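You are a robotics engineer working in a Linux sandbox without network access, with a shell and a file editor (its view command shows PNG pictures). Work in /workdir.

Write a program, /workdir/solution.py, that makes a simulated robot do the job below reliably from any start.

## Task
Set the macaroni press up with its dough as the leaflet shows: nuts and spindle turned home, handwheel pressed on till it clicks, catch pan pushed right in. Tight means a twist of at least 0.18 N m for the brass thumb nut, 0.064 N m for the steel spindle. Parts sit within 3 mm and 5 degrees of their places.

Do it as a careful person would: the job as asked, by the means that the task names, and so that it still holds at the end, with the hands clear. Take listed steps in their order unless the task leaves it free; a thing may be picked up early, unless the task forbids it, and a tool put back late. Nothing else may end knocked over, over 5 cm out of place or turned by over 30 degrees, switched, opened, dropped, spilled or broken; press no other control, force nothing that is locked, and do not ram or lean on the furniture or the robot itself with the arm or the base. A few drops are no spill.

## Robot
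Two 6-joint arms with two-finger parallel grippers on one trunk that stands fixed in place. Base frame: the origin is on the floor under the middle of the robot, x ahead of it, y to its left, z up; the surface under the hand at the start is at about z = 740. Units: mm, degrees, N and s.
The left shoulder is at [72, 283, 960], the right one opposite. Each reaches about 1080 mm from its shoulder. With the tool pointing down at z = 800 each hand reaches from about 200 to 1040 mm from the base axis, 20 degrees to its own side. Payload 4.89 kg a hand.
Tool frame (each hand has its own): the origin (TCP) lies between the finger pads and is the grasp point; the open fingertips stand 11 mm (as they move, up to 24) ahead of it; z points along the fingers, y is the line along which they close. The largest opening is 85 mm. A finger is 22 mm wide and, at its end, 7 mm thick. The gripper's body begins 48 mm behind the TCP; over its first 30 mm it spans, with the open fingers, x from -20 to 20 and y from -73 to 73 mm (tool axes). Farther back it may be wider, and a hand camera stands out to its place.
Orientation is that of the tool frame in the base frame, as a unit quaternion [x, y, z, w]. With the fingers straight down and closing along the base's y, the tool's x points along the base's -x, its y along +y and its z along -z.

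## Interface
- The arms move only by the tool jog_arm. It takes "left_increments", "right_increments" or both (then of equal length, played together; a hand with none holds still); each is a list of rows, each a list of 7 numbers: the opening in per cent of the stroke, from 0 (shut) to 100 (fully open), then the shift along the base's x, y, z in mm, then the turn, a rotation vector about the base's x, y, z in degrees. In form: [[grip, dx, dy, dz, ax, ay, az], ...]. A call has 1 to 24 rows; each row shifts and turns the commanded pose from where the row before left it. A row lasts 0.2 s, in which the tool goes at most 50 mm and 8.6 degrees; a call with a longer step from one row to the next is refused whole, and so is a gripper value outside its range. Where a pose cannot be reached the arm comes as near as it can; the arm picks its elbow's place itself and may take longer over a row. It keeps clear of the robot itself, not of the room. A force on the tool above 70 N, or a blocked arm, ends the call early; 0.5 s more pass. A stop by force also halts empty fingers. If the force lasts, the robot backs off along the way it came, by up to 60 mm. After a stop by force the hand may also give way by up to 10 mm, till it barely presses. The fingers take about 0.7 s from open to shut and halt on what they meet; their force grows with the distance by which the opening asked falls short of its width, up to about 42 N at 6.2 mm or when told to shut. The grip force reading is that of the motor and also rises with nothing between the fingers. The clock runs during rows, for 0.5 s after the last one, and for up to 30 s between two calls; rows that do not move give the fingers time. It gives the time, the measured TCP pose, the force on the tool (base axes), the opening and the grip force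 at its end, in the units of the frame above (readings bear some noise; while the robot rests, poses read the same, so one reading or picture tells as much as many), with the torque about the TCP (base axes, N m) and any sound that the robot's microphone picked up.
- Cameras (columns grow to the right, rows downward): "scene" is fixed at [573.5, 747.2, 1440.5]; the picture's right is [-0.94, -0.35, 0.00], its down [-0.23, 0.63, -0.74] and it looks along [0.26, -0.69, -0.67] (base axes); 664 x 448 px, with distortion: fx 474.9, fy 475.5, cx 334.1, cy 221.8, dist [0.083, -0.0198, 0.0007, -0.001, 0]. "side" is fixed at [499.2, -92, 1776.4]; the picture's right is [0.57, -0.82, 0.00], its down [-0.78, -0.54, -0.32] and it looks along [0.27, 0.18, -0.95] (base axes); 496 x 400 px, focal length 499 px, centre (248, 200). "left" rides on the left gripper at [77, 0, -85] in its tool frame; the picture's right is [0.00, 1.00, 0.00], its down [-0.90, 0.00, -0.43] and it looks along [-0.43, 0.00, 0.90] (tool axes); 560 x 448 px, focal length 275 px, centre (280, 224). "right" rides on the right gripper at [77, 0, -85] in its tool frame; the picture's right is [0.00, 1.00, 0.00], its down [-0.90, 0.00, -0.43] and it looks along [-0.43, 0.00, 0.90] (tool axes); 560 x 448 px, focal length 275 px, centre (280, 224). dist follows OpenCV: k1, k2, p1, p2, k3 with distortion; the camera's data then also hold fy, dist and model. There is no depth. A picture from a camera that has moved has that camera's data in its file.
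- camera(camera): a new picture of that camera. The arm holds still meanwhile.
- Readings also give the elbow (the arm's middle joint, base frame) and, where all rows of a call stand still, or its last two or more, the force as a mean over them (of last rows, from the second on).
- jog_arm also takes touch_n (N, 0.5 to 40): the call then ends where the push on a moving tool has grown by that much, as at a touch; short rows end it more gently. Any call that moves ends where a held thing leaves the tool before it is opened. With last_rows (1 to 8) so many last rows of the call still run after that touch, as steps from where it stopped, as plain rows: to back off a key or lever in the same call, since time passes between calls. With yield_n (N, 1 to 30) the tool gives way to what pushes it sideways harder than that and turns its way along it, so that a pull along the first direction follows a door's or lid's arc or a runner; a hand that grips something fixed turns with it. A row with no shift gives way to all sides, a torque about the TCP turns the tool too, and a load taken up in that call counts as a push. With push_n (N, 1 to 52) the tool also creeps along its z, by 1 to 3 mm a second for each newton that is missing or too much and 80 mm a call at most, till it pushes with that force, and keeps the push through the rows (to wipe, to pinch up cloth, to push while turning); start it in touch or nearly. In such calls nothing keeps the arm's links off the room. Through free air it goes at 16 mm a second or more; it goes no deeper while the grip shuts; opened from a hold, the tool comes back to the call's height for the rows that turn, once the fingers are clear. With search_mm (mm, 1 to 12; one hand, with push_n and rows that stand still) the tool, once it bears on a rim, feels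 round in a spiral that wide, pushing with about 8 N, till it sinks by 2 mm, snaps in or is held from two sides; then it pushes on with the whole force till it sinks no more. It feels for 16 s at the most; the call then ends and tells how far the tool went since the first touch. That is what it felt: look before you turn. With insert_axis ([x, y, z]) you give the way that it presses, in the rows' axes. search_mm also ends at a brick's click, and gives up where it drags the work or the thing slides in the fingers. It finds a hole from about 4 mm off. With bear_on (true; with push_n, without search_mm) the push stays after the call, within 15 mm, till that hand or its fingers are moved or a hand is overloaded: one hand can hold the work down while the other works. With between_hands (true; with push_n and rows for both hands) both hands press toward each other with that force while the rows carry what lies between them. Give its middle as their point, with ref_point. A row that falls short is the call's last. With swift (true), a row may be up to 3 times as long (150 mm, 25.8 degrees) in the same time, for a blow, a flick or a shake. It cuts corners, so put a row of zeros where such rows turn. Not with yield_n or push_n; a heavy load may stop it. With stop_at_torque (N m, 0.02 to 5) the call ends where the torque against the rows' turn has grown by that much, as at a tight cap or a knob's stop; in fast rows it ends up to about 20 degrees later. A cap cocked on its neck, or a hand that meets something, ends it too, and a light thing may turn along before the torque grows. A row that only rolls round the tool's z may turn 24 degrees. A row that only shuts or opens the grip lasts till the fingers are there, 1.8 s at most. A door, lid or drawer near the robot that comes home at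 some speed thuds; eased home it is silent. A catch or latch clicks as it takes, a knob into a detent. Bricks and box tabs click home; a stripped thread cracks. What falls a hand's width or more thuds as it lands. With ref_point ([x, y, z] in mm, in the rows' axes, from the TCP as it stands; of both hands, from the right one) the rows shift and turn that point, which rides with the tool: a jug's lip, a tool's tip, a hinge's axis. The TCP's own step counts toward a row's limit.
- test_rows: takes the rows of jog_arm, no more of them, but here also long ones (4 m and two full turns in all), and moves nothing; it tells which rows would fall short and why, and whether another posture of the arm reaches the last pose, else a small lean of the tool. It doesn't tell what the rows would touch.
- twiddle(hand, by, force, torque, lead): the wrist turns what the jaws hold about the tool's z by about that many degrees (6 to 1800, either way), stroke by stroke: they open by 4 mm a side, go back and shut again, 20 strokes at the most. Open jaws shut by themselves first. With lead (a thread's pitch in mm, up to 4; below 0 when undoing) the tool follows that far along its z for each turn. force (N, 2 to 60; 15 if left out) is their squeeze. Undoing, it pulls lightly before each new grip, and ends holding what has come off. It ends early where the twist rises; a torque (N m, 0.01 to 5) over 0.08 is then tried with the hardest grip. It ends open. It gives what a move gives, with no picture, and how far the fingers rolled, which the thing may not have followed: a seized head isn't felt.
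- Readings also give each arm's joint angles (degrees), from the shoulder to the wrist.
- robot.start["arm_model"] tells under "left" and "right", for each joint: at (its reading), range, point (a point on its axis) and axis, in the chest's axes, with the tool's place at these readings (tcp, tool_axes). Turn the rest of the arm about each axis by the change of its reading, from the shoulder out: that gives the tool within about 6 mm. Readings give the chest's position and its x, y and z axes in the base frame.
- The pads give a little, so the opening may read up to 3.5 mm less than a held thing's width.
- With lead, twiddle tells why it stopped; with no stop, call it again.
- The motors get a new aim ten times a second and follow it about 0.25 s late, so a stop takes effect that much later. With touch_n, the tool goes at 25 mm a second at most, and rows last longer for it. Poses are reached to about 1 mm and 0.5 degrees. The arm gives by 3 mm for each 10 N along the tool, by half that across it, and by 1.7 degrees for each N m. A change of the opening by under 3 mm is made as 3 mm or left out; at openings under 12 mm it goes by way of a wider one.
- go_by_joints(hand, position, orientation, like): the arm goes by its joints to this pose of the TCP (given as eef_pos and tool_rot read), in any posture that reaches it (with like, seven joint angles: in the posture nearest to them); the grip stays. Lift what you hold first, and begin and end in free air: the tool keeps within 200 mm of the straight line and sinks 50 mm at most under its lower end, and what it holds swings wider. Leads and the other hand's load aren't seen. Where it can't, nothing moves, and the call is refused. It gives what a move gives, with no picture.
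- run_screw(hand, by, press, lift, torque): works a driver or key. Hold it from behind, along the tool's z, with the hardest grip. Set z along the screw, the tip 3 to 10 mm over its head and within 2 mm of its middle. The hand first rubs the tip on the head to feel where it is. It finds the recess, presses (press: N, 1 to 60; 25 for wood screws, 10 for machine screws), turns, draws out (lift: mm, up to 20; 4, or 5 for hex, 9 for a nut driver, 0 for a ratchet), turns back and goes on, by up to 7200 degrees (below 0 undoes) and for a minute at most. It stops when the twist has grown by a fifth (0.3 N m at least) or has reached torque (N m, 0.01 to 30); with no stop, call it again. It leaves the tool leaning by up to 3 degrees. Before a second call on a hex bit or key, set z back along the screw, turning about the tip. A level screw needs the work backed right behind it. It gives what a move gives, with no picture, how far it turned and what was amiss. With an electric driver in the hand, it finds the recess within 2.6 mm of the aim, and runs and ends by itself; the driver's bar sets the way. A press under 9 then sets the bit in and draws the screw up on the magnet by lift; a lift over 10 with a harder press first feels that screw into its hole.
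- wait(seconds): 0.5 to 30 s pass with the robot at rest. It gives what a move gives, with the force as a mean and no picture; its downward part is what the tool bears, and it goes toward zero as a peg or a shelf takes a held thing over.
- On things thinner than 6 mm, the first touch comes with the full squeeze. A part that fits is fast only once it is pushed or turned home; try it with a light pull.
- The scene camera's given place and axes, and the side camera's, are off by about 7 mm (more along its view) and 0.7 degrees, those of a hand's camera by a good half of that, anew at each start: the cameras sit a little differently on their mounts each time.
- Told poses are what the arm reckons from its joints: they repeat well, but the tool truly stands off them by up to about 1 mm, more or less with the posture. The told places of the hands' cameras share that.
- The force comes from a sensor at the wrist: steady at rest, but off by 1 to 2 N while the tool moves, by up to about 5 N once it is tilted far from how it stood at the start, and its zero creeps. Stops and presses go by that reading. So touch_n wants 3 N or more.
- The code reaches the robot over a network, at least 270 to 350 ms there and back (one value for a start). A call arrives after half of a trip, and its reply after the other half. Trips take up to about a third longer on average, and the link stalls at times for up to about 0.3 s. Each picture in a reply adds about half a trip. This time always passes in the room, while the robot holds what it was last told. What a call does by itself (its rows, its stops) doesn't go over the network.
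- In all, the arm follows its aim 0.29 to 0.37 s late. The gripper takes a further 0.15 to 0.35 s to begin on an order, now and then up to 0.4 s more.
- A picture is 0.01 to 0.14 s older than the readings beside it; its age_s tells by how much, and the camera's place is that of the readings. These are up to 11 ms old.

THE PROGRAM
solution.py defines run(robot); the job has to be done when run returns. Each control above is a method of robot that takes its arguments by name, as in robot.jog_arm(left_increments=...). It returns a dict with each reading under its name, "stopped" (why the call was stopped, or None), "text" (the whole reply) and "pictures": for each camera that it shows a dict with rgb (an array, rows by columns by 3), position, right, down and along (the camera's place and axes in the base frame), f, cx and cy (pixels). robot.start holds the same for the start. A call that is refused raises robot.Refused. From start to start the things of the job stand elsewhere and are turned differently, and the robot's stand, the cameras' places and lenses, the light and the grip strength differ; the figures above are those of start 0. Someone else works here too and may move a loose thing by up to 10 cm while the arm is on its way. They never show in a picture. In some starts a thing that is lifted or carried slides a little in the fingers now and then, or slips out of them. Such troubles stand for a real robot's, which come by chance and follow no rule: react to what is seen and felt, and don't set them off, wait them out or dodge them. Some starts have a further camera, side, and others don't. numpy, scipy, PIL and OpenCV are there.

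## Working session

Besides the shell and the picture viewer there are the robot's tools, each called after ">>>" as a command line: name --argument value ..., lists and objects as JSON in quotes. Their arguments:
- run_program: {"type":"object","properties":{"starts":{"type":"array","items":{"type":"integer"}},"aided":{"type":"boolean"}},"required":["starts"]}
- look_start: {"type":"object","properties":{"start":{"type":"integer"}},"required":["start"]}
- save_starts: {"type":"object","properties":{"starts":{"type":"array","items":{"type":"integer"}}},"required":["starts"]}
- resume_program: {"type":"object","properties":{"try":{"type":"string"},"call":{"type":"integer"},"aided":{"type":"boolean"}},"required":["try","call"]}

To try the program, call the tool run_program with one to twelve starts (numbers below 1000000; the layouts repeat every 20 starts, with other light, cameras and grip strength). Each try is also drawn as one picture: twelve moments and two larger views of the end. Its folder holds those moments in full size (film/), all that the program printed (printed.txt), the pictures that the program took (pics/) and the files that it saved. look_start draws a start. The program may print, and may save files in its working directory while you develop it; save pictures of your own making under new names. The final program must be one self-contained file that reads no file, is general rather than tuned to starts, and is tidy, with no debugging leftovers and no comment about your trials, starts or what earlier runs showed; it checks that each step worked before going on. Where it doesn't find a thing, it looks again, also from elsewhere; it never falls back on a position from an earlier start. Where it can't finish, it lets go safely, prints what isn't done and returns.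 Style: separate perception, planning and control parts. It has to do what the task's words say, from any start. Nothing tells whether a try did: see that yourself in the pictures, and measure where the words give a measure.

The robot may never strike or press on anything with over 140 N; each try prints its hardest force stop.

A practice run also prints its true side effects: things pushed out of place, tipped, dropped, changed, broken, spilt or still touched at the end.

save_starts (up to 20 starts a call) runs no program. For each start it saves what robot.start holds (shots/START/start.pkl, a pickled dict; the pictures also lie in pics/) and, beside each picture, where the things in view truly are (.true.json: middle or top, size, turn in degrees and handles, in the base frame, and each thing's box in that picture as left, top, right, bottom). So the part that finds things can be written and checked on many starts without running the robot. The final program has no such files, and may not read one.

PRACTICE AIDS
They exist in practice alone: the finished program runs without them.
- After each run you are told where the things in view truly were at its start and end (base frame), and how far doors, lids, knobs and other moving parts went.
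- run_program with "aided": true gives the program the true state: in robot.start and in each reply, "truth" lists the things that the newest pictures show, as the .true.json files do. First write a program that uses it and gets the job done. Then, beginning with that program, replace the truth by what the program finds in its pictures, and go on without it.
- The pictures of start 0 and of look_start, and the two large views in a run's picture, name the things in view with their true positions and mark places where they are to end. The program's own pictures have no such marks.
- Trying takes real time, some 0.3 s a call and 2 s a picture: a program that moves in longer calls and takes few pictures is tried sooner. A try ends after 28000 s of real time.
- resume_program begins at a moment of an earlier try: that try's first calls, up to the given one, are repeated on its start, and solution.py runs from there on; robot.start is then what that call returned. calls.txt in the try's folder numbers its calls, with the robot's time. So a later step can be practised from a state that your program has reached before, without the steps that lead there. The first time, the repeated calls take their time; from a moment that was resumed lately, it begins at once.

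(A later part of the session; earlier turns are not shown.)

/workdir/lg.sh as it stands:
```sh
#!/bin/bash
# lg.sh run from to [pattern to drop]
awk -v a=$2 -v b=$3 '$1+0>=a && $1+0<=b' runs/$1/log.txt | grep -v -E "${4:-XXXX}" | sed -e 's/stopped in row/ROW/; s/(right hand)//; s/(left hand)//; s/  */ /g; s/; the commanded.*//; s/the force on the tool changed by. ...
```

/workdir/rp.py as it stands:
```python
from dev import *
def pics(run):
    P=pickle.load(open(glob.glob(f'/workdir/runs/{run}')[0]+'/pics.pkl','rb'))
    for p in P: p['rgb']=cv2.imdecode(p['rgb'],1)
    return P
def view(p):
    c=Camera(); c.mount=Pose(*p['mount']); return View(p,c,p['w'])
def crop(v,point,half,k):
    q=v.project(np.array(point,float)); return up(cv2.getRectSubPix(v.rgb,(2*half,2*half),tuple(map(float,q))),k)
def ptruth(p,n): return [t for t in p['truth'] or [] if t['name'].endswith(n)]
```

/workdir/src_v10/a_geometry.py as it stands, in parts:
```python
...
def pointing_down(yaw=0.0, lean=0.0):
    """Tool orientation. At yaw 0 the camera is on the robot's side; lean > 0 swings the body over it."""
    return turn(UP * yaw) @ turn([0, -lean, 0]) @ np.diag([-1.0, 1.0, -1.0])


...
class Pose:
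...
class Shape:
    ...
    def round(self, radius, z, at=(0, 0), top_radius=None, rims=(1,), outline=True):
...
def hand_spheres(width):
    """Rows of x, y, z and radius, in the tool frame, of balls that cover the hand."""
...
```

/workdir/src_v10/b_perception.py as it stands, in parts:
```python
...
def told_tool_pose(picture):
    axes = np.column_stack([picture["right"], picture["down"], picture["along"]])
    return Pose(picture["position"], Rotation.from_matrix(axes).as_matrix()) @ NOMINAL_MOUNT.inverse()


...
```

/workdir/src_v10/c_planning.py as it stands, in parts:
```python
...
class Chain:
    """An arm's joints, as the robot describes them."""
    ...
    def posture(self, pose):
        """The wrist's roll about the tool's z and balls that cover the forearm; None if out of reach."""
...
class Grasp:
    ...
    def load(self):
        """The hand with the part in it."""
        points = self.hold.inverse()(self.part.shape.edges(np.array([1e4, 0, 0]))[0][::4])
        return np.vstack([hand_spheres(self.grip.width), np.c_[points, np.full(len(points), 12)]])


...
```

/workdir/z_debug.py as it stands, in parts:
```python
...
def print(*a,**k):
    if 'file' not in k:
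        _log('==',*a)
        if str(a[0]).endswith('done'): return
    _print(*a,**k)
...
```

```bash
cd /workdir && n=$(grep -n "== barrel: done" runs/041_start343/log.txt | cut -d: -f1); sed -n "$n,\$p" runs/041_start343/log.txt | grep -E "==|recognise|grasp|held|search dough|on press|seat check|lowered|touch_n" | sed 's/  */ /g; s/stopped in row/ROW/; s/(left hand).*//' | cut -c1-190 | head -70
```

```text
 225.4 == barrel: done
 234.4 recognise dough [31, 32] 0.69 ev103 t0 [610.7 299.2 776.3] []
 234.4 grasp 0.00 grip (0, 0, 41) lean 0 spare 20 [610.7 299.2 803.3] y180 t180.0
 243.2 jog l n13 {'touch_n': 5.0} p[610.8 298.9 802.4] roll2 w66.9/67 ff0.1 F[-0.3 -0.5 1.2] Mz0.03 
 247.1 jog l n1 p[611. 298.8 802.1] roll2 w44.5/44 ff1.3 F[ 0. 0.2 -0.4] Mz0.0 ROW 1 
 261.4 held dough 0.29 [0. 0. 0. 0. 0. 0.] at [698.7 -9.3 974.8] t0 []
 265.4 == dough: it slipped out
 275.0 jog l n10 {'touch_n': 6} p[ 699.1 -9.6 1031.2] roll-25 w56.0/56 ff0.0 F[ 0.3 -0.2 0.2] Mz-0.01 
 279.1 seat check dough inf []
 283.1 seat check dough inf []
 287.8 seat check dough inf []
 304.6 recognise dough [38, 39] 0.51 ev37 t67 [715.5 105.6 768.3] []
 313.3 recognise dough [40, 41] 0.64 ev86 t65 [715.5 104.7 769.3] []
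 328.7 recognise dough [40, 41, 42, 43] 0.62 ev159 t65 [715.1 104.7 770.3] []
 328.7 grasp 1.23 grip (0, 0, 27.5) lean -60 spare 20 [715.6 105.8 783.5] y66 t175.0
 340.4 jog r n13 {'touch_n': 5.0} p[716.4 105.9 783.5] roll144 w68.0/68 ff0.1 F[-1. 0.7 0. ] Mz0.02 
 359.5 held dough 0.43 [0. 0. 0. 0. 0. 0.] at [528.3 119.8 799.2] t0 []
 365.8 jog r n13 {'touch_n': 3} p[519.5 131.4 774.2] roll-48 w43.1/44 ff2.5 F[-0.8 2.2 1.2] Mz0.01 ROW 13 (right hand): the force on the tool changed by as much as was asked; the commanded p
 377.8 recognise dough [46, 47] None []
 384.1 recognise dough [46, 47, 48, 49] None []
 384.1 == dough: it is not where it was
 391.4 search dough [50, 51, 52] ['0.18 [730.5 235.5 744.6] y-1 t24.6', '0.17 [658. 285.2 755.7] y-90 t13.4', '0.17 [746.6 240.2 775.8] y19 t107.1']
 407.2 seat check dough inf []
 409.3 seat check dough inf []
 411.4 seat check dough inf []
 426.7 search dough [56, 57, 58, 59, 60, 61, 62] ['0.13 [723.6 230.6 751.4] y-1 t25.2']
 449.9 search dough [63, 64, 65, 66, 67, 68, 69] []
 449.9 == dough: it is not to be seen
 457.5 jog r n11 {'touch_n': 6} p[499.2 163.6 871.6] roll-44 w85.1/85 ff0.1 F[-1. 1.7 0.1] Mz0.01 
 461.7 seat check dough inf []
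 464.0 seat check dough inf []
 466.1 seat check dough inf []
 490.7 search dough [73, 74, 75, 76, 77, 78, 79] ['0.64 [528.1 121.3 738.8] y180 t0.5', '0.21 [550.3 124. 755.2] y-135 t11.4']
 497.7 recognise dough [80, 81] 0.72 ev103 t0 [527.9 121.3 767.4] []
 497.7 grasp 0.00 grip (0, 0, 41) lean 0 spare 20 [527.9 121.3 794.4] y165 t180.0
 508.1 jog l n50 {'touch_n': 5.0} p[577.4 184.7 918.4] roll-54 w66.9/67 ff0.0 F[0. 1.3 1. ] Mz0.0 
 509.4 == dough: the fingers met something
 514.8 jog l n10 {'touch_n': 6} p[577.1 184.6 937.5] roll-54 w78.8/79 ff0.1 F[-0.1 0.6 0.2] Mz-0.02 
 521.6 search dough [83, 84, 85] ['0.74 [528.8 113.8 738.1] y90 t8.3', '0.15 [536.4 153.8 764.2] y25 t92.5', '0.13 [507. 81.7 765.7] y152 t63.5']
 534.6 seat check dough inf []
 539.6 seat check dough inf []
 544.4 seat check dough inf []
 549.7 recognise dough [89, 90] 0.71 ev108 t0 [528.3 121.3 767.3] []
 549.7 grasp 0.02 grip (0, 0, 41) lean 0 spare 20 [528.3 121.3 794.3] y90 t180.0
 571.8 jog l n69 {'touch_n': 5.0} p[573.1 85.1 927.7] roll-68 w66.9/67 ff0.1 F[-0.6 0. 0.7] Mz0.01 
 573.2 == dough: the fingers met something
 579.2 jog l n11 {'touch_n': 6} p[573.1 85.2 957.7] roll-68 w78.8/79 ff0.1 F[-0.9 0.4 -0.1] Mz-0.01 
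 583.5 seat check dough inf []
 588.6 seat check dough inf []
 593.4 seat check dough inf []
 598.5 recognise dough [95, 96] 0.68 ev102 t0 [528.3 121.6 767.3] []
 598.5 grasp 0.03 grip (0, 0, 41) lean 0 spare 20 [528.3 121.6 794.3] y-120 t180.0
 604.7 jog l n37 {'touch_n': 5.0} p[574.4 86.6 927.4] roll-69 w66.9/67 ff0.1 F[ 0.1 -0.3 0. ] Mz0.0 
 606.1 == dough: the fingers met something
 612.0 jog l n10 {'touch_n': 6} p[574.5 86.5 957.5] roll-69 w79.2/79 ff0.1 F[ 0.2 -0.1 0.4] Mz-0.01 
 624.2 search dough [98, 99, 100] ['0.34 [526.7 118.3 738.2] y90 t3.5', '0.24 [493.1 118.8 765.6] y49 t82.3', '0.19 [517. 129.4 754.5] y-135 t8.1']
 636.1 seat check dough inf []
 640.1 seat check dough inf []
 644.8 seat check dough inf []
 649.8 recognise dough [104, 105] 0.69 ev102 t0 [528.2 121.5 767.3] []
 649.8 grasp 0.08 grip (0, 0, 41) lean 0 spare 20 [528.2 121.5 794.3] y15 t180.0
 672.1 jog l n72 {'touch_n': 5.0} p[574.3 86.1 927.3] roll-72 w67.3/67 ff0.2 F[ 0.3 -0.4 -0.4] Mz0.01 
 673.5 == dough: the fingers met something
 679.3 jog l n10 {'touch_n': 6} p[574.7 86.1 957.3] roll-72 w80.0/79 ff0.1 F[-0.6 0.2 0.3] Mz-0.01 
 683.7 seat check dough inf []
 688.9 seat check dough inf []
 693.7 seat check dough inf []
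 699.1 recognise dough [110, 111] 0.67 ev98 t0 [528.2 121.5 767.3] []
 699.1 grasp 0.10 grip (0, 0, 41) lean 0 spare 20 [528.2 121.5 794.3] y-60 t180.0
 705.2 jog l n38 {'touch_n': 5.0} p[575.2 85.5 927.5] roll-65 w67.3/67 ff0.1 F[-0.1 0.1 0.5] Mz0.02 
```

View /workdir/runs/041_start343/film.png

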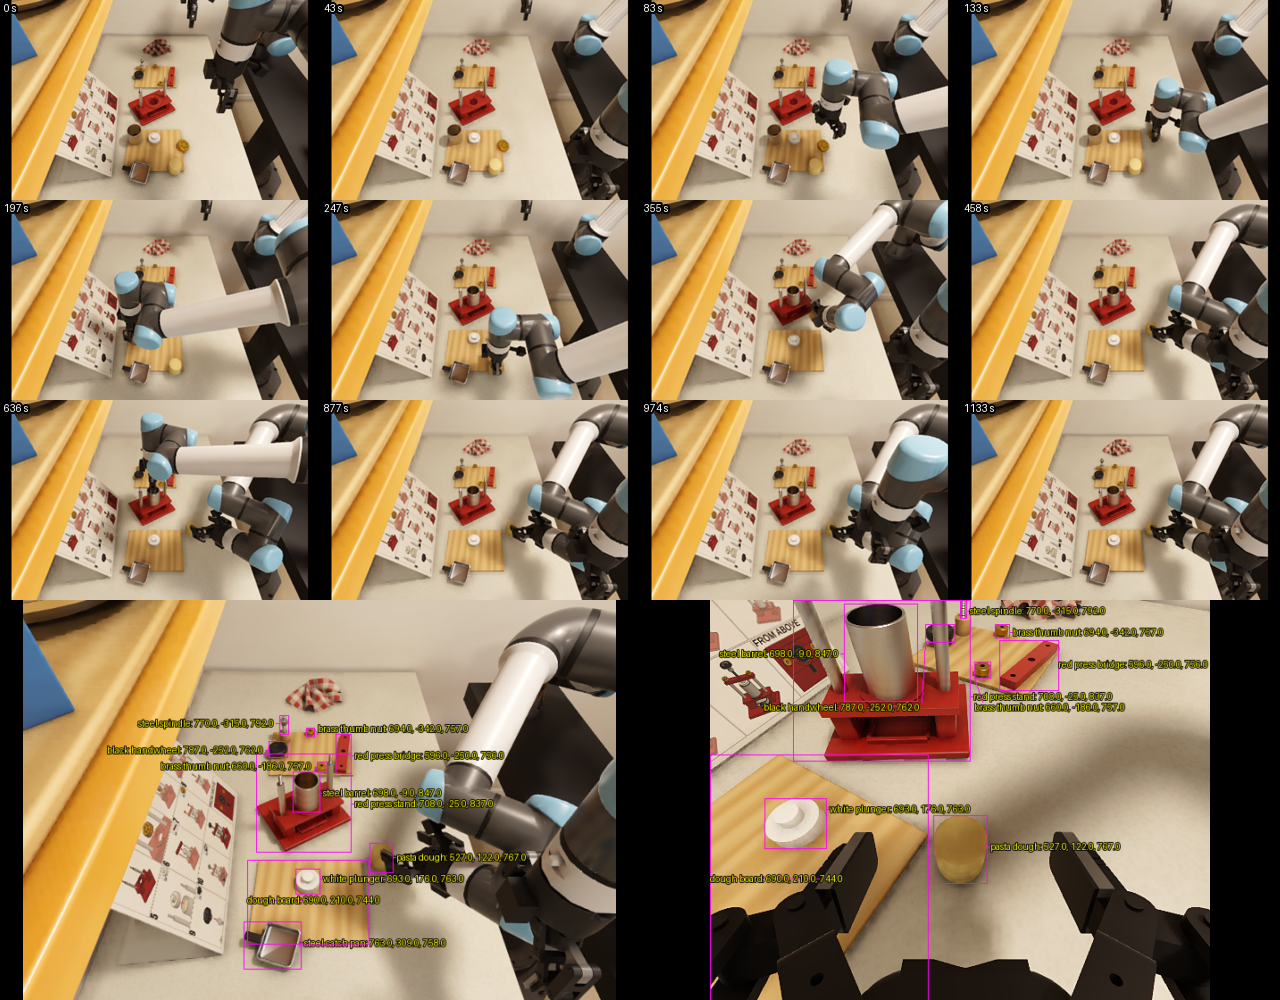

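```bash
cd /workdir && W=200 ./lg.sh 041_start343 287 500 'look #|stand \[|seat check|search' | sed 's/ ff[0-9.]* F/ F/; s/Mz[-0-9.]*//' | head -64; sed -n '/ 36[0-9]\.[0-9] s/,+8p' runs/041_start343/calls.txt | head -12
```

```text
 287.8 jog l n14 p[698.5 -8.6 921.2] roll-59 w84.7/85 F[ 0.3 -0.3 1.2]  
 294.4 jog l n23 p[ 430. 420.3 1039.9] roll21 w84.7/85 F[ 0. -0.1 0.2]  
 299.8 jog r n22 p[698.6 -9.1 892.3] roll-17 w85.1/85 F[-0.6 0.6 0.5]  
 304.6 jog r n16 p[698.4 -9.2 952.7] roll62 w85.1/85 F[-0.6 0.1 -0.3]  
 304.6 recognise dough [38, 39] 0.51 ev37 t67 [715.5 105.6 768.3] []
 309.0 jog r n10 p[715.9 105.9 892.1] roll70 w85.1/85 F[-0.8 -0.2 0.4]  
 313.3 jog r n14 p[716.1 105.8 892.9] roll-10 w85.1/85 F[-1.2 -0.1 0.3]  
 313.3 recognise dough [40, 41] 0.64 ev86 t65 [715.5 104.7 769.3] []
 319.0 jog r n17 p[741. 74.6 906.8] roll-103 w85.1/85 F[-1.7 1.1 0.1]  
 328.7 jog r n36 p[740.8 136.7 893.1] roll146 w85.1/85 F[-1.1 -0.4 0.8]  
 328.7 recognise dough [40, 41, 42, 43] 0.62 ev159 t65 [715.1 104.7 770.3] []
 328.7 grasp 1.23 grip (0, 0, 27.5) lean -60 spare 20 [715.6 105.8 783.5] y66 t175.0
 336.3 jog r n8 p[717.4 109.5 833.1] roll145 w68.4/68 F[-1.1 0.1 0.5]  
 340.4 jog r n13 {'touch_n': 5.0} p[716.4 105.9 783.5] roll144 w68.0/68 F[-1. 0.7 0. ]  
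 341.8 jog r n2 p[716.4 105.9 783.7] roll144 w68.0/68 F[-1.3 0.7 0. ]  
 343.4 jog r n1 p[716. 105.7 784.3] roll144 w43.1/44 F[-1. 1.1 0.1]  
 344.5 jog r n1 p[715.9 105.7 784.2] roll144 w43.1/44 F[-1. 0.8 0.1]  
 345.7 jog r n1 p[715.9 105.7 784.2] roll144 w43.1/44 F[-1.1 1.4 0.3]  
 346.8 jog r n1 p[715.9 105.7 784.2] roll144 w43.1/44 F[-0.9 1. 0. ]  
 349.0 jog r n6 p[715.6 105.2 808.3] roll144 w43.1/44 F[-1.4 0.2 -1.8]  
 349.0 plan_put_down 1.01 [525. 120.7 740. ] y-60 t0.0
 359.5 jog r n42 p[520.9 131.2 804.6] roll-47 w43.1/44 F[-0.5 2.5 0.1]  
 359.5 held dough 0.43 [0. 0. 0. 0. 0. 0.] at [528.3 119.8 799.2] t0 []
 361.9 jog r n4 p[518.9 131.1 799.5] roll-48 w43.1/44 F[-0.2 2.5 -0.5]  
 365.8 jog r n13 {'touch_n': 3} p[519.5 131.4 774.2] roll-48 w43.1/44 F[-0.8 2.2 1.2]  ROW 13 : TOUCH
 367.6 jog r n1 p[519.5 131.4 774.3] roll-48 w68.0/68 F[-0.7 1.5 1.3]  
 369.9 jog r n7 p[499.6 164.6 796.9] roll-44 w68.0/68 F[-1.3 1.4 0.5]  
 372.7 jog r n27 p[499.8 163.8 870.6] roll-44 w85.1/85 F[-0.8 1.9 0.3]  
 373.9 jog l n18 p[ 429.9 420.3 1040. ] roll21 w84.7/85 F[-0.1 -0.1 1. ]  
 377.8 jog l n26 p[ 451.7 350. 1039.6] roll-0 w84.7/85 F[-0.2 0.9 0.7]  
 377.8 recognise dough [46, 47] None []
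 381.2 jog l n28 p[ 451.7 350. 1039.6] roll0 w84.7/85 F[0.2 0.6 1.1]  
 384.1 jog l n32 p[ 451.7 350. 1039.6] roll0 w84.7/85 F[0.1 0.5 1.1]  
 384.1 recognise dough [46, 47, 48, 49] None []
 384.1 == dough: it is not where it was
 386.6 jog l n2 p[ 451.7 350. 1039.6] roll0 w84.7/85 F[0. 0.5 1.1]  
 388.0 jog l n9 p[ 464.5 347.3 1045. ] roll0 w84.7/85 F[-0.5 0.2 0.5]  
 389.7 jog l n11 p[ 464.4 347.3 1045.1] roll0 w84.7/85 F[-0.6 0.2 0.8]  
 391.4 jog l n12 p[ 464.4 347.3 1045.1] roll0 w84.7/85 F[-0.6 0.2 0.7]  
 407.2 jog l n20 p[ 464.4 347.3 1045.1] roll0 w84.7/85 F[-0.6 0.3 0.8]  
 409.3 jog l n19 p[ 464.4 347.4 1045.1] roll0 w84.7/85 F[-0.7 0.2 0.8]  
 411.4 jog l n22 p[ 464.4 347.4 1045.1] roll0 w84.7/85 F[-0.7 0.3 0.8]  
 413.4 jog l n9 p[ 464.4 347.3 1045.1] roll0 w84.7/85 F[-0.5 0.2 0.7]  
 415.2 jog l n12 p[ 464.4 347.3 1045.1] roll0 w84.7/85 F[-0.6 0.1 0.8]  
 416.9 jog l n12 p[ 464.4 347.4 1045.1] roll0 w84.7/85 F[-0.7 0.4 0.8]  
 418.6 jog l n18 p[ 464.4 347.4 1045.1] roll0 w84.7/85 F[-0.7 0.2 0.7]  
 420.4 jog l n15 p[ 464.4 347.4 1045.1] roll0 w84.7/85 F[-0.5 0.4 0.7]  
 422.1 jog l n11 p[ 464.4 347.3 1045.1] roll0 w84.7/85 F[-0.5 0.1 0.6]  
 426.7 jog l n15 p[757.9 421.4 960.9] roll11 w84.7/85 F[0.2 0.5 0.3]  
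 432.4 jog l n14 p[ 431.1 419.2 1039.3] roll21 w84.7/85 F[-0.2 0.1 0.6]  
 434.8 jog r n25 p[499.2 163.6 871.6] roll-44 w85.1/85 F[-0.8 1.7 0. ]  
 437.7 jog r n25 p[499.2 163.6 871.6] roll-44 w85.1/85 F[-0.6 1.5 0. ]  
 440.6 jog r n25 p[499.2 163.6 871.6] roll-44 w85.1/85 F[-0.5 1.4 -0.1]  
 443.5 jog r n25 p[499.2 163.6 871.6] roll-44 w85.1/85 F[-0.5 1.5 0. ]  
 446.4 jog r n25 p[499.2 163.6 871.6] roll-44 w85.1/85 F[-0.4 1.3 0.2]  
 448.1 jog r n23 p[499.2 163.6 871.6] roll-44 w85.1/85 F[-0.7 1.4 0.2]  
 449.9 jog r n23 p[499.2 163.6 871.6] roll-44 w85.1/85 F[-0.8 1.7 0.3]  
 449.9 == dough: it is not to be seen
 453.2 jog r n2 p[499.2 163.6 871.6] roll-44 w85.1/85 F[-0.8 1.6 0. ]  
 454.3 jog r n1 p[499.2 163.6 871.6] roll-44 w85.1/85 F[-0.8 1.3 -0.1]  
 457.5 jog r n11 {'touch_n': 6} p[499.2 163.6 871.6] roll-44 w85.1/85 F[-1. 1.7 0.1]  
 458.9 jog r n2 p[499.2 163.6 871.6] roll-44 w85.1/85 F[-0.7 1.5 0.1]  
 460.1 jog r n24 p[499.2 163.6 871.6] roll-44 w85.1/85 F[-0.8 2. 0. ]  
 461.7 jog l n22 p[ 474.3 350.2 1039.4] roll9 w84.7/85 F[0.3 1. 0.5]  
152 361.9 s jog_arm
153 365.8 s jog_arm
154 367.6 s jog_arm
155 369.9 s jog_arm
156 371.5 s jog_arm
157 372.7 s jog_arm
158 373.9 s jog_arm
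159 374.2 s camera
160 376.4 s jog_arm
```

```bash
cd /workdir && cat > t106.py <<'E'
from rp import *
P=pics('041_start343'); start=pickle.load(open('shots/3/start.pkl','rb'))
R,L=Chain(start,'right'),Chain(start,'left')
tool=next(told_tool_pose(p) for p in P[60:] if p['side']=='right'); print(tool.p,tool.axis)
def balls(ch,t):
    h=hand_spheres(85); return np.vstack([np.c_[t(h[:,:3]),h[:,3]],ch.posture(t)[1]])
a=balls(R,tool); b=balls(L,Pose([430,420,1040],pointing_down()))
d=np.linalg.norm(a[:,None,:3]-b[None,:,:3],axis=2)-a[:,None,3]-b[None,:,3]; i,j=np.unravel_index(d.argmin(),d.shape); print(d.min(),a[i],b[j])
print(b[-22:].round()); print(R.posture(tool)[1].round())
E
python t106.py
```

```text
[501.19 162.16 873.13] [ 0.43 -0.75 -0.5 ]
-0.10603132635687462 [396.92 343.95 993.58  52.  ] [ 423.    373.5  1033.49    4.2 ]
[[ 350.  420. 1140.   22.]
 [ 375.  420. 1152.   18.]
 [ 473.  420. 1142.   20.]
 [ -67.  363. 1362.   52.]
 [ -27.  378. 1353.   52.]
 [  12.  394. 1344.   52.]
 [  52.  409. 1335.   52.]
 [  92.  425. 1326.   52.]
 [ 132.  440. 1317.   52.]
 [ 171.  456. 1308.   52.]
 [ 211.  471. 1300.   52.]
 [ 251.  487. 1291.   52.]
 [ 290.  502. 1282.   52.]
 [ 290.  502. 1282.   52.]
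 [ 306.  463. 1282.   52.]
 [ 321.  423. 1282.   52.]
 [ 337.  384. 1282.   52.]
 [ 337.  384. 1282.   52.]
 [ 383.  402. 1282.   52.]
 [ 430.  420. 1282.   52.]
 [ 430.  420. 1282.   52.]
 [ 430.  420. 1230.   52.]]
[[ 256. -106. 1168.   52.]
 [ 279.  -71. 1156.   52.]
 [ 301.  -36. 1143.   52.]
 [ 324.   -1. 1131.   52.]
 [ 347.   34. 1118.   52.]
 [ 370.   69. 1106.   52.]
 [ 393.  104. 1093.   52.]
 [ 415.  139. 1081.   52.]
 [ 438.  174. 1068.   52.]
 [ 461.  209. 1056.   52.]
 [ 461.  209. 1056.   52.]
 [ 425.  232. 1056.   52.]
 [ 390.  255. 1056.   52.]
 [ 354.  278. 1056.   52.]
 [ 354.  278. 1056.   52.]
 [ 376.  311. 1025.   52.]
 [ 397.  344.  994.   52.]
 [ 397.  344.  994.   52.]
 [ 419.  305.  968.   52.]]
```

```bash
cd /workdir && wc -l src/*.py && cat src/c_planning.py
```

```text
  457 src/a_geometry.py
  455 src/b_perception.py
  426 src/c_planning.py
  712 src/d_control.py
 2050 total


# ======================================================================================
# Planning
# ======================================================================================

HIGHEST = 1055.0  # of the TCP, so that the wrist stays under the shelf
FARTHEST = 1130.0  # no part is looked for beyond this x
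OVER_POSTS = 207.0  # in the stand's frame: at this height a part clears the studs
STANDOFF = 50.0  # from here a hand has its last look at a part
CLEAR = 0.03  # the risk of a pose that is well away from everything
STILL = np.zeros((1, 3))
WAY_UP = UP * np.array([[0], [15], [35], [70], [120]])
PAN_LAID = Pose([0, -52, 14])  # in the stand's frame: the pan's nose is between the rails
PAN_LIFT = 11.0  # it is carried there over the rails and under the deck
PAN_HOVER = 60.0  # and comes straight down before the deck from this much higher


class Chain:
    """An arm's joints, as the robot describes them."""

    def __init__(self, start, side):
        model = start["arm_model"][side]
        chest = Pose(start["chest position"], np.transpose(start["chest axes"]))
        self.home, self.limits, points, axes = (np.delete(model[key], 2, 0) for key in ("at", "range", "point", "axis"))
        self.points, self.axes = chest(points), unit(axes @ chest.R.T)
        self.tool = chest @ Pose(model["tcp"], np.transpose(model["tool_axes"]))
        self.sense = np.sign(self.axes[5] @ self.tool.axis)

    def _forward(self, angles):
        moved, points, axes = Pose(np.zeros(3)), [], []
        for angle, point, axis in zip(angles - self.home[:5], self.points, self.axes):
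            points.append(moved(point))
            axes.append(moved.R @ axis)
            R = turn(axis * angle)
            moved = moved @ Pose(point - R @ point, R)
        return moved @ self.tool, np.array(points), np.array(axes)

    def posture(self, pose):
        """The wrist's roll about the tool's z and balls that cover the forearm; None if out of reach."""
        angles = self.home[:5]
        for _ in range(15):
            tool, points, axes = self._forward(angles)
            error = np.r_[pose.p - tool.p, 300 * (pose.axis - tool.axis)]
            if np.abs(error).max() < 1:
                break
            step = np.linalg.lstsq(np.c_[np.cross(axes, tool.p - points), 300 * np.cross(axes, tool.axis)].T, error)[0]
            angles = angles + np.degrees(step) / max(1, np.abs(step).max() / 0.5)
        else:
            return None
        roll = wrap(self.sense * self.home[5] + turn_between(tool.R, pose.R) @ tool.axis)
        if abs(roll) > 168 or np.any(angles < self.limits[:5, 0] + 12) or np.any(angles > self.limits[:5, 1] - 12):
            return None
        joints = [points[2], points[3], points[4], tool([0, 0, -242]), tool([0, 0, -190])]
        centres = np.vstack([np.linspace(a, b, 1 + int(np.linalg.norm(b - a) / 40)) for a, b in pairwise(joints)])
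        return roll, np.c_[centres, np.full(len(centres), 52)]

    def reaches(self, position):
        return self.posture(Pose(position, pointing_down())) is not None

    def within_reach(self, pose):
        """A pose, drawn toward the shoulder as far as the arm needs."""
        inward = unit((self.points[0] - pose.p) * [1, 1, 0])
        return next(filter(self.posture, (pose.shifted(inward * by) for by in range(0, 400, 8))), pose)


class Scene:
    """What is known of the things on the table."""

    def __init__(self):
        self.stand = self.leaflet = self.wall = self.holder = None
        self.loose = []  # sightings
        self.seated = []
        self.views = []  # from high up, for what the models leave out
        self.misses = []  # the tool poses in which taking a part has just failed
        self.mirages = []  # sightings that a close look did not bear out
        self.dents = []  # the directions in which the dough has given way

    def press(self):
        pieces = [(seat.part.shape, self.stand @ seat.pose) for seat in self.seated]
        return [(STAND.shape, self.stand)] + pieces if self.stand else []

    def note(self, seen):
        """Enters a sighting in place of those that it contradicts."""
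        self.loose = [other for other in self.loose if not other.near(seen)] + [seen]

    def forget(self, *sightings):
        self.loose = [seen for seen in self.loose if seen not in sightings]

    def settle(self, seat):
        """Enters a part as seated, in place of all sightings but those that may be of its twin."""
        self.seated.append(seat)
        twin = any(other.part is seat.part for other in SEATS if other not in self.seated)
        self.loose = [seen for seen in self.loose if seen.part is not seat.part or (twin and seen.score < GUESSED)]

    def dented(self, tool):
        """How often the dough has given way along the line on which a tool closes."""
        return sum((dent @ tool.R[:, 1]) ** 2 for dent in self.dents)

    def fixtures(self):
        side = self.stand and Pose(self.stand.p * [0, 1, 0])
        others = [(LEAFLET.shape, self.leaflet), (BACK_WALL, self.wall), (SIDE_WALL, side)]
        return self.press() + [(shape, pose) for shape, pose in others if pose]

    def solids(self, but=None):
        loose = [(seen.part.shape, seen.pose) for seen in self.loose if seen is not but]
        holders = [self.holder] if self.holder else [seen.pose for seen in self.loose if seen.in_holder]
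        return self.fixtures() + loose + [(HOLDER.shape, pose) for pose in holders]

    def room(self, points):
        """Distances of points from the press, the leaflet and the walls."""
        return np.min([shape.distances(at.inverse()(points)).min(0) for shape, at in self.fixtures()], axis=0)

    def cells(self, xs, ys):
        """Places where a loose part may be: on the table, on the boards or on a flat top of the press."""
        cells = lattice(xs[xs < FARTHEST], ys, LEVELS)
        return cells[(self.room(cells + UP * 6) > 4) & ((cells[:, 2] <= BOARD) | (self.room(cells - UP * 2) < 0))]

    def cells_round(self, point, reach):
        return self.cells(*(middle + np.arange(-reach, reach, 2.5) for middle in point[:2]))

    def admits(self, seen):
        """Whether a sighting can be that of a loose part: low down or over the deck, and inside nothing."""
        low = seen.middle[2] < BOARD + 55 or np.all(np.abs(self.stand.inverse()(seen.middle)[:2]) < [95, 55])
        return seen.score > SEEN and low and seen.middle[0] < FARTHEST and self.room(seen.middle[None])[0] > 0

    def way_out(self, seen):
        """The shift that brings a part out from under the deck, so that it can rise."""
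        x, y, z = self.stand.inverse()(seen.pose(seen.part.shape.points)).T
        side, clear = np.sign(y.mean()), DECK[1][1] + 4
        under = (np.abs(x) < DECK[0][1]) & (z < DECK[2][0])
        return self.stand.R[:, 1] * side * (clear - (side * y[under]).min(initial=clear))

    def vain_looks(self, seen):
        """How often a close look has not found the part at this place."""
        return sum(old.part is seen.part and old.near(seen, 30) for old in self.mirages)

    def doubted(self, seen):
        return Sighting(seen.part, seen.pose, seen.score * 0.75 ** self.vain_looks(seen))

    def ground(self, points):
        """Height of the table, or of a board if one is there or may be."""
        near, far = ((points * [1, 1, 0] + UP * BOARD)[:, None] + ring(radius, 0, 6) for radius in (5, 22))
        table, wood = ([has_colour(self.views, around, name) for around in (near, far)] for name in ("table", "wood"))
        return np.where(table[0] - 3 * wood[0] + (table[1] - wood[1]) / 2 > 0.15, TABLE, BOARD)

    def doubt(self, points):
        """Share of the points that pictures show, but never against bare table or board."""
        shown = free = np.zeros(len(points), bool)
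        for view in self.views:
            pixels = view.project(points[:, None])
            bare = view.sample(pixels, view.colour("table")) + view.sample(pixels, view.colour("wood")) > 0.4
            shown, free = shown | view.shows(pixels)[:, 0], free | (view.shows(pixels) & bare)[:, 0]
        return np.mean(shown & ~free)

    def risk(self, chain, pose, hand, shifts=STILL, but=None):
        """How near an arm comes to things as its tool is shifted from a pose: 0 far off, 1 or more touching."""
        posture = chain.posture(pose)
        if posture is None:
            return np.inf
        balls = np.vstack([np.c_[pose(hand[:, :3]), hand[:, 3]], posture[1]])
        centres, radii = (balls[:, :3] + shifts[:, None]).reshape(-1, 3), np.tile(balls[:, 3], len(shifts))
        risk = sum(np.exp(-((shape.distances(at.inverse()(centres)) - radii) / (2 + radii / 5)).min(1)).sum()
                   for shape, at in self.solids(but))
        bottoms = centres[:, 2] - radii
        low, bulky = bottoms < BOARD + 20, (bottoms < TABLE + 130) & (radii > 15)
        if low.any():
            risk += np.exp(-((bottoms[low] - self.ground(centres[low])) / (1 + radii[low] / 8)).min())
        if bulky.any():
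            risk += 0.2 * self.doubt(centres[bulky] - UP * radii[bulky, None])
        return risk

    def cost(self, chain, pose, *sweep, roll=0):
        """The risk, and a little more for a wrist that is far from a roll."""
        risk = self.risk(chain, pose, *sweep)
        return risk + 0.05 * ((chain.posture(pose)[0] - roll) / 120) ** 2 if risk < np.inf else risk

    def visit_cost(self, chain, tool, hand, but=None):
        """The cost of taking or leaving a part: the hand comes and goes along its fingers, or out and up."""
        back, out = -tool.axis * np.array([[0], [12], [28], [STANDOFF]]), self.way_out(but) if but else STILL[0]
        if not all(chain.posture(tool.shifted(by)) for by in (back[-1], out + UP * STANDOFF)):
            return np.inf
        missed = sum(np.exp(-(np.linalg.norm(turn_between(tool.R, miss.R)) / 35) ** 2) for miss in self.misses
                     if np.linalg.norm(tool.p - miss.p) < 30)
        return self.cost(chain, tool, hand, np.vstack([out + WAY_UP, back, back[-1] + WAY_UP[2:]]), but) + 0.6 * missed


@dataclass
class Grasp:
    part: Part
    grip: Grip
    hold: Pose  # the tool in the part's frame
    lean: float  # of the tool from the part's axis
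    spare: float  # by how much the fingers are opened beyond the part's width
    tool: Pose  # where the part is taken

    @property
    def opening(self):
        return min(self.grip.width + self.spare, OPEN)

    @property
    def lays(self):
        """Whether it is a grasp of the spindle that serves only to lay it where there is more room."""
        return self.part is SPINDLE and (self.grip.width < 15 or not -35 < self.lean < 65)

    @property
    def hand(self):
        return np.vstack([hand_spheres(self.grip.width), hand_spheres(self.opening)])

    @property
    def fits(self):
        """Whether the pads bear on the part and nothing else of the hand meets it."""
        shape, width = self.part.shape, self.grip.width
        hand = hand_spheres(width + 5)
        pads = self.hold(lattice([-6, 0, 6], [width / 2 - 1.5], finger_reach(width) - np.r_[3, 8, 15]))
        return (shape.distances(self.hold(hand[:, :3])) - hand[:, 3]).min() > 0 and shape.distances(pads).min() < 0.5

    @property
    def load(self):
        """The hand with the part in it."""
        points = self.hold.inverse()(self.part.shape.edges(np.array([1e4, 0, 0]))[0][::4])
        return np.vstack([hand_spheres(self.grip.width), np.c_[points, np.full(len(points), 12)]])


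def lean_cost(pose):
    return 0.25 * ((180 - pose.tilt) / 45) ** 3


def cheapest(options, dear):
    """The least cost and its thing among (cost, thing) pairs, where dear(thing) adds to the cost."""
    least, best = np.inf, None
    for cost, thing in sorted(options, key=lambda option: option[0]):
        if cost >= least:
            break
        cost += dear(thing)
        if cost < least:
            least, best = cost, thing
    return least, best


def grasps(seen, grip, leans):
    """The grasps of a sighted part, each with its cost for a leaning tool, a shallow grip and tight fingers."""
    part = seen.part
    for at in [seen.pose] + [seen.pose @ Pose(UP * part.height, UPSIDE_DOWN)] * part.reversible:
        for spin, lean, short in product(grip.spins, leans, (0, 3, 6)):
            R = pointing_down(spin, lean)
            hold = Pose(grip.middle + R[:, 2] * (grip.depth - short - finger_reach(grip.width)), R)
            cost = lean_cost(at @ hold) + 0.025 * short ** 2
            if cost < 1.5:
                yield cost, Grasp(part, grip, hold, lean, 20, at @ hold)
                yield cost + 0.15, Grasp(part, grip, hold, lean, 10, at @ hold)


def settings(grasp):
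    """Ways to set a held part down, with their costs: upright, so that it tips toward that, or as it lay."""
    hand, part = grasp.hand, grasp.part
    tips = {86: 1.1} if grasp.lays else {0: 0, 30: 0.4, 50: 0.6, 65: 0.8, 75: 1.4, 85: 1.6, 180: 2.7}
    for tip in tips if grasp.lays or abs(grasp.lean) > 60 else (0,):
        R = turn(grasp.hold.R[:, 1] * np.copysign(tip, grasp.lean))
        pose = Pose(-R[:, 2] * [1, 1, 0] * part.height / 2 - UP * part.shape.lowest(R), R)
        drop = max(0, 2 + (hand[:, 3] - (pose @ grasp.hold)(hand[:, :3])[:, 2]).max())
        yield lean_cost(pose @ grasp.hold) + tips[tip] + drop / 6, pose.shifted(UP * drop)


def plan_grasp(scene, chain, seen):
    """A straight grasp or, where that is hard to make, a leaning one to stand the part upright with."""
    def dear(grasp):
        return scene.visit_cost(chain, grasp.tool, grasp.hand, seen) + 0.8 * (part is DOUGH) * scene.dented(grasp.tool)

    part = seen.part
    detour = 0.3 if seen.pose.tilt > 12 or part is PAN else 1.0
    straight = cheapest(grasps(seen, part.grip, [0]), dear)
    if straight[0] < detour:
        return straight
    leans, grips = {0, -128, 128, *range(-165, 181, 15)}, [*part.other_grips] + [part.grip] * (part is not DOUGH)
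    leaning = cheapest([(cost + detour + min(cost for cost, _ in settings(grasp)), grasp)
                        for grip in grips for cost, grasp in grasps(seen, grip, leans) if grasp.fits], dear)
    return min(straight, leaning, key=lambda plan: plan[0])


def plan_pan_entry(scene, chain, grasp, but=None):
    """Where the held pan comes down before the deck: straight, or with its handle swung aside."""
    handle = np.vstack([grasp.hand, [*grasp.hold.inverse()([0, -64, 13]), 9]])
    options = []
    for yaw in (0, -12, 12, -24, 24):
        R = turn(UP * yaw)
        options.append((abs(yaw) / 200, Pose([0, -47 - 35 * abs(R[1, 0]), PAN_LAID.p[2] + PAN_LIFT] - R[:, 1] * 35, R)))

    def dear(entry):
        tool = scene.stand @ entry @ grasp.hold
        return scene.cost(chain, tool, handle, WAY_UP, but) if chain.posture(tool.shifted(UP * PAN_HOVER)) else np.inf

    return cheapest(options, dear)


def plan_pan_grasp(scene, chain, seen):
    """A grasp of the pan's handle with which it can also be laid between the rails."""
    def dear(grasp):
        cost = scene.visit_cost(chain, grasp.tool, grasp.hand, seen)
        cost += scene.cost(chain, scene.stand @ PAN_LAID @ grasp.hold, grasp.hand, WAY_UP, seen)
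        return cost + plan_pan_entry(scene, chain, grasp, seen)[0] if cost < 5 else cost + 5

    return cheapest(grasps(seen, PAN.grip, range(-40, 41, 5)), dear)


def plan_pan_turn(scene, chain, seen):
    """After how many parts the pan is laid ready: after all, unless the press would then bar the arm's way."""
    costs = {}
    for count in (len(SEATS), 7, 1):
        later = copy(scene)
        later.seated = SEATS[:count]
        later.loose = [other for other in scene.loose if other.part not in [seat.part for seat in later.seated]]
        costs[count] = plan_pan_grasp(later, chain, seen)[0]
        if costs[count] < 0.6:
            break
    return min(costs, key=costs.get)


def plan_pan_push(scene, chain, way):
    """The pose in which shut fingers end when they have pushed the pan's handle in by a given way."""
    options, out = [], -scene.stand.R[:, 1]
    for spin, sideways, outward, aside in product(range(0, 360, 90), range(-40, 41, 10), range(0, 41, 10), (0, -9, 9)):
        R = turn([outward, 0, 0]) @ turn([0, sideways, 0]) @ pointing_down(spin)
        x, y, z = (lattice([-11, 11], [-8, 8], [finger_reach(0)]) @ R.T).T
        tool = scene.stand @ Pose([aside - x.mean(), -70 - y.max(), 19 - z.min()], R)
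        options.append((lean_cost(tool) + abs(aside) / 40, tool))
    sweep = np.vstack([out * np.arange(0, way, 20)[:, None], out * way + WAY_UP, out * 15 + WAY_UP])

    def dear(tool):
        reached = all(chain.posture(tool.shifted(out * by + UP * STANDOFF)) for by in (15, way))
        return scene.cost(chain, tool, hand_spheres(0), sweep) if reached else np.inf

    return cheapest(options, dear)


def plan_seating(scene, chain, grasp, seat):
    """Where a held part is lowered to, turned so that the hand keeps clearest; a screw's has room to turn."""
    hand = np.vstack([hand_spheres(grasp.grip.width + spare) for spare in (0, 14)])

    def dear(place):
        tool = scene.stand @ place @ grasp.hold
        near, high = tool.shifted(UP * seat.hover), tool.shifted(UP * max(seat.hover, OVER_POSTS - place.p[2]))
        if not chain.posture(near):
            return np.inf
        way = np.vstack([np.linspace(tool.p, near.p, 3), np.linspace(near.p, chain.within_reach(high).p, 4)])
        return scene.cost(chain, tool, hand, way - tool.p, roll=-110 if seat.thread else 0)

    return cheapest([(0, seat.pose @ Pose(UP * seat.rest, turn(UP * spin))) for spin in grasp.grip.spins], dear)


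def free_spots(scene, chain, near):
    """Bare, flat places to stand a part on that an arm reaches, the best first."""
    spots = lattice(np.arange(450, 800, 15), near[1] + np.arange(-450, 451, 15), [TABLE, BOARD])
    around = spots[:, None] + np.r_[ring(42, 0, 12), ring(20, 0, 6)]
    bare = np.where(spots[:, 2] == TABLE, *(has_colour(scene.views, around, name) for name in ("table", "wood")))
    room = np.min([shape.distances(at.inverse()(spots + UP * 8)).min(0) for shape, at in scene.solids()], axis=0)
    cost = 4 * (1 - bare) + np.exp((50 - room) / 20) + np.linalg.norm(spots - near, axis=1) / 500
    kept = []
    for index in np.argsort(cost):
        if all(np.linalg.norm(spots[index] - spot) > 35 for _, spot in kept) and chain.reaches(spots[index] + UP * 200):
            kept.append((cost[index], spots[index]))
            if len(kept) == 6:
                break
    return kept


def plan_put_down(scene, chain, grasp, next_chain):
    """Where, and how turned, a held part is set down so that it can be taken anew."""
    def dear(pose):
        cost = scene.visit_cost(chain, pose @ grasp.hold, grasp.hand)
        if cost < 5 and (part is PAN or grasp.lays):
            grip, lean = (PAN.grip, 0) if part is PAN else (SPINDLE.other_grips[0], 45)
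            cost += min(5, cheapest(grasps(Sighting(part, pose, GUESSED), grip, [lean]),
                                    lambda later: scene.visit_cost(next_chain, later.tool, later.hand))[0])
        return cost

    part = grasp.part
    spots = [(0, scene.holder.p)] if part is SPINDLE and not grasp.lays else free_spots(scene, next_chain, grasp.tool.p)
    return cheapest([(spot_cost + cost, Pose(spot, R) @ setting) for spot_cost, spot in spots
                     for cost, setting in settings(grasp) for R in turned(360, 30)], dear)


def plan_probes(tool):
    """Shifts at which a held tip is tried in a hole; the picture tells less of where it is across the fingers."""
    steps = [(3 * i + 1.5 * j, 2 * j) for i in range(-3, 4) for j in (-1, 0, 1)]
    across = unit(np.cross(tool.R[:, 1], UP))
    return np.array(sorted(steps, key=lambda by: np.hypot(by[0] / 3, by[1]))) @ [across, np.cross(UP, across)]


def first_clear(options, risk, margin):
    """The first option whose risk is under a margin; failing that, the first that is about as good as any."""
    rated = []
    for option in options:
        rated.append((risk(option), option))
        if rated[-1][0] < margin:
            return option
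    least = min(value for value, _ in rated)
    return next((option for value, option in rated if value < least + margin / 3), rated[-1][1])


def plan_look(scene, chain, position, yaw, lean, hand):
    """The lowest clear pose at or over a position, as near to a yaw as the wrist can roll."""
    bearing = np.degrees(np.arctan2(*(position - chain.points[0])[1::-1]))
    R = pointing_down(bearing + np.clip(wrap(yaw - bearing), -155, 155), lean)
    x = min(position[0], scene.wall.p[0] - 150) if scene.wall else position[0]
    y = max(position[1], scene.stand.p[1] - 460) if scene.stand else position[1]
    heights = np.r_[np.arange(position[2], HIGHEST, 15), HIGHEST]
    poses = (chain.within_reach(Pose([x, y, z], R)) for z in heights)
    return first_clear(poses, lambda pose: scene.risk(chain, pose, hand), CLEAR)


def between(start, end, roll, share):
    """A pose on the way from one to another along which the tool rolls by the given angle."""
    swing = turn_between(start.R, end.R @ turn(-UP * roll))
    return Pose(start.p + share * (end.p - start.p), turn(share * swing) @ start.R @ turn(UP * share * roll))


def plan_route(scene, chain, start, end, roll, hand):
    """The two corners of a way that rises no higher than it needs to, crosses over and comes down."""
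    def risk(corners):
        count = 2 + int(max(np.linalg.norm(corners[1].p - corners[0].p) / 25, abs(roll) / 15))
        return max(scene.risk(chain, between(*corners, roll, share), hand) for share in np.linspace(0, 1, count))

    heights = np.r_[np.arange(max(start.p[2], end.p[2]), HIGHEST, 20), max(HIGHEST, end.p[2])]
    routes = ([chain.within_reach(pose.shifted(UP * (z - pose.p[2]))) for pose in (start, end)] for z in heights)
    return first_clear(routes, risk, 3 * CLEAR)
```

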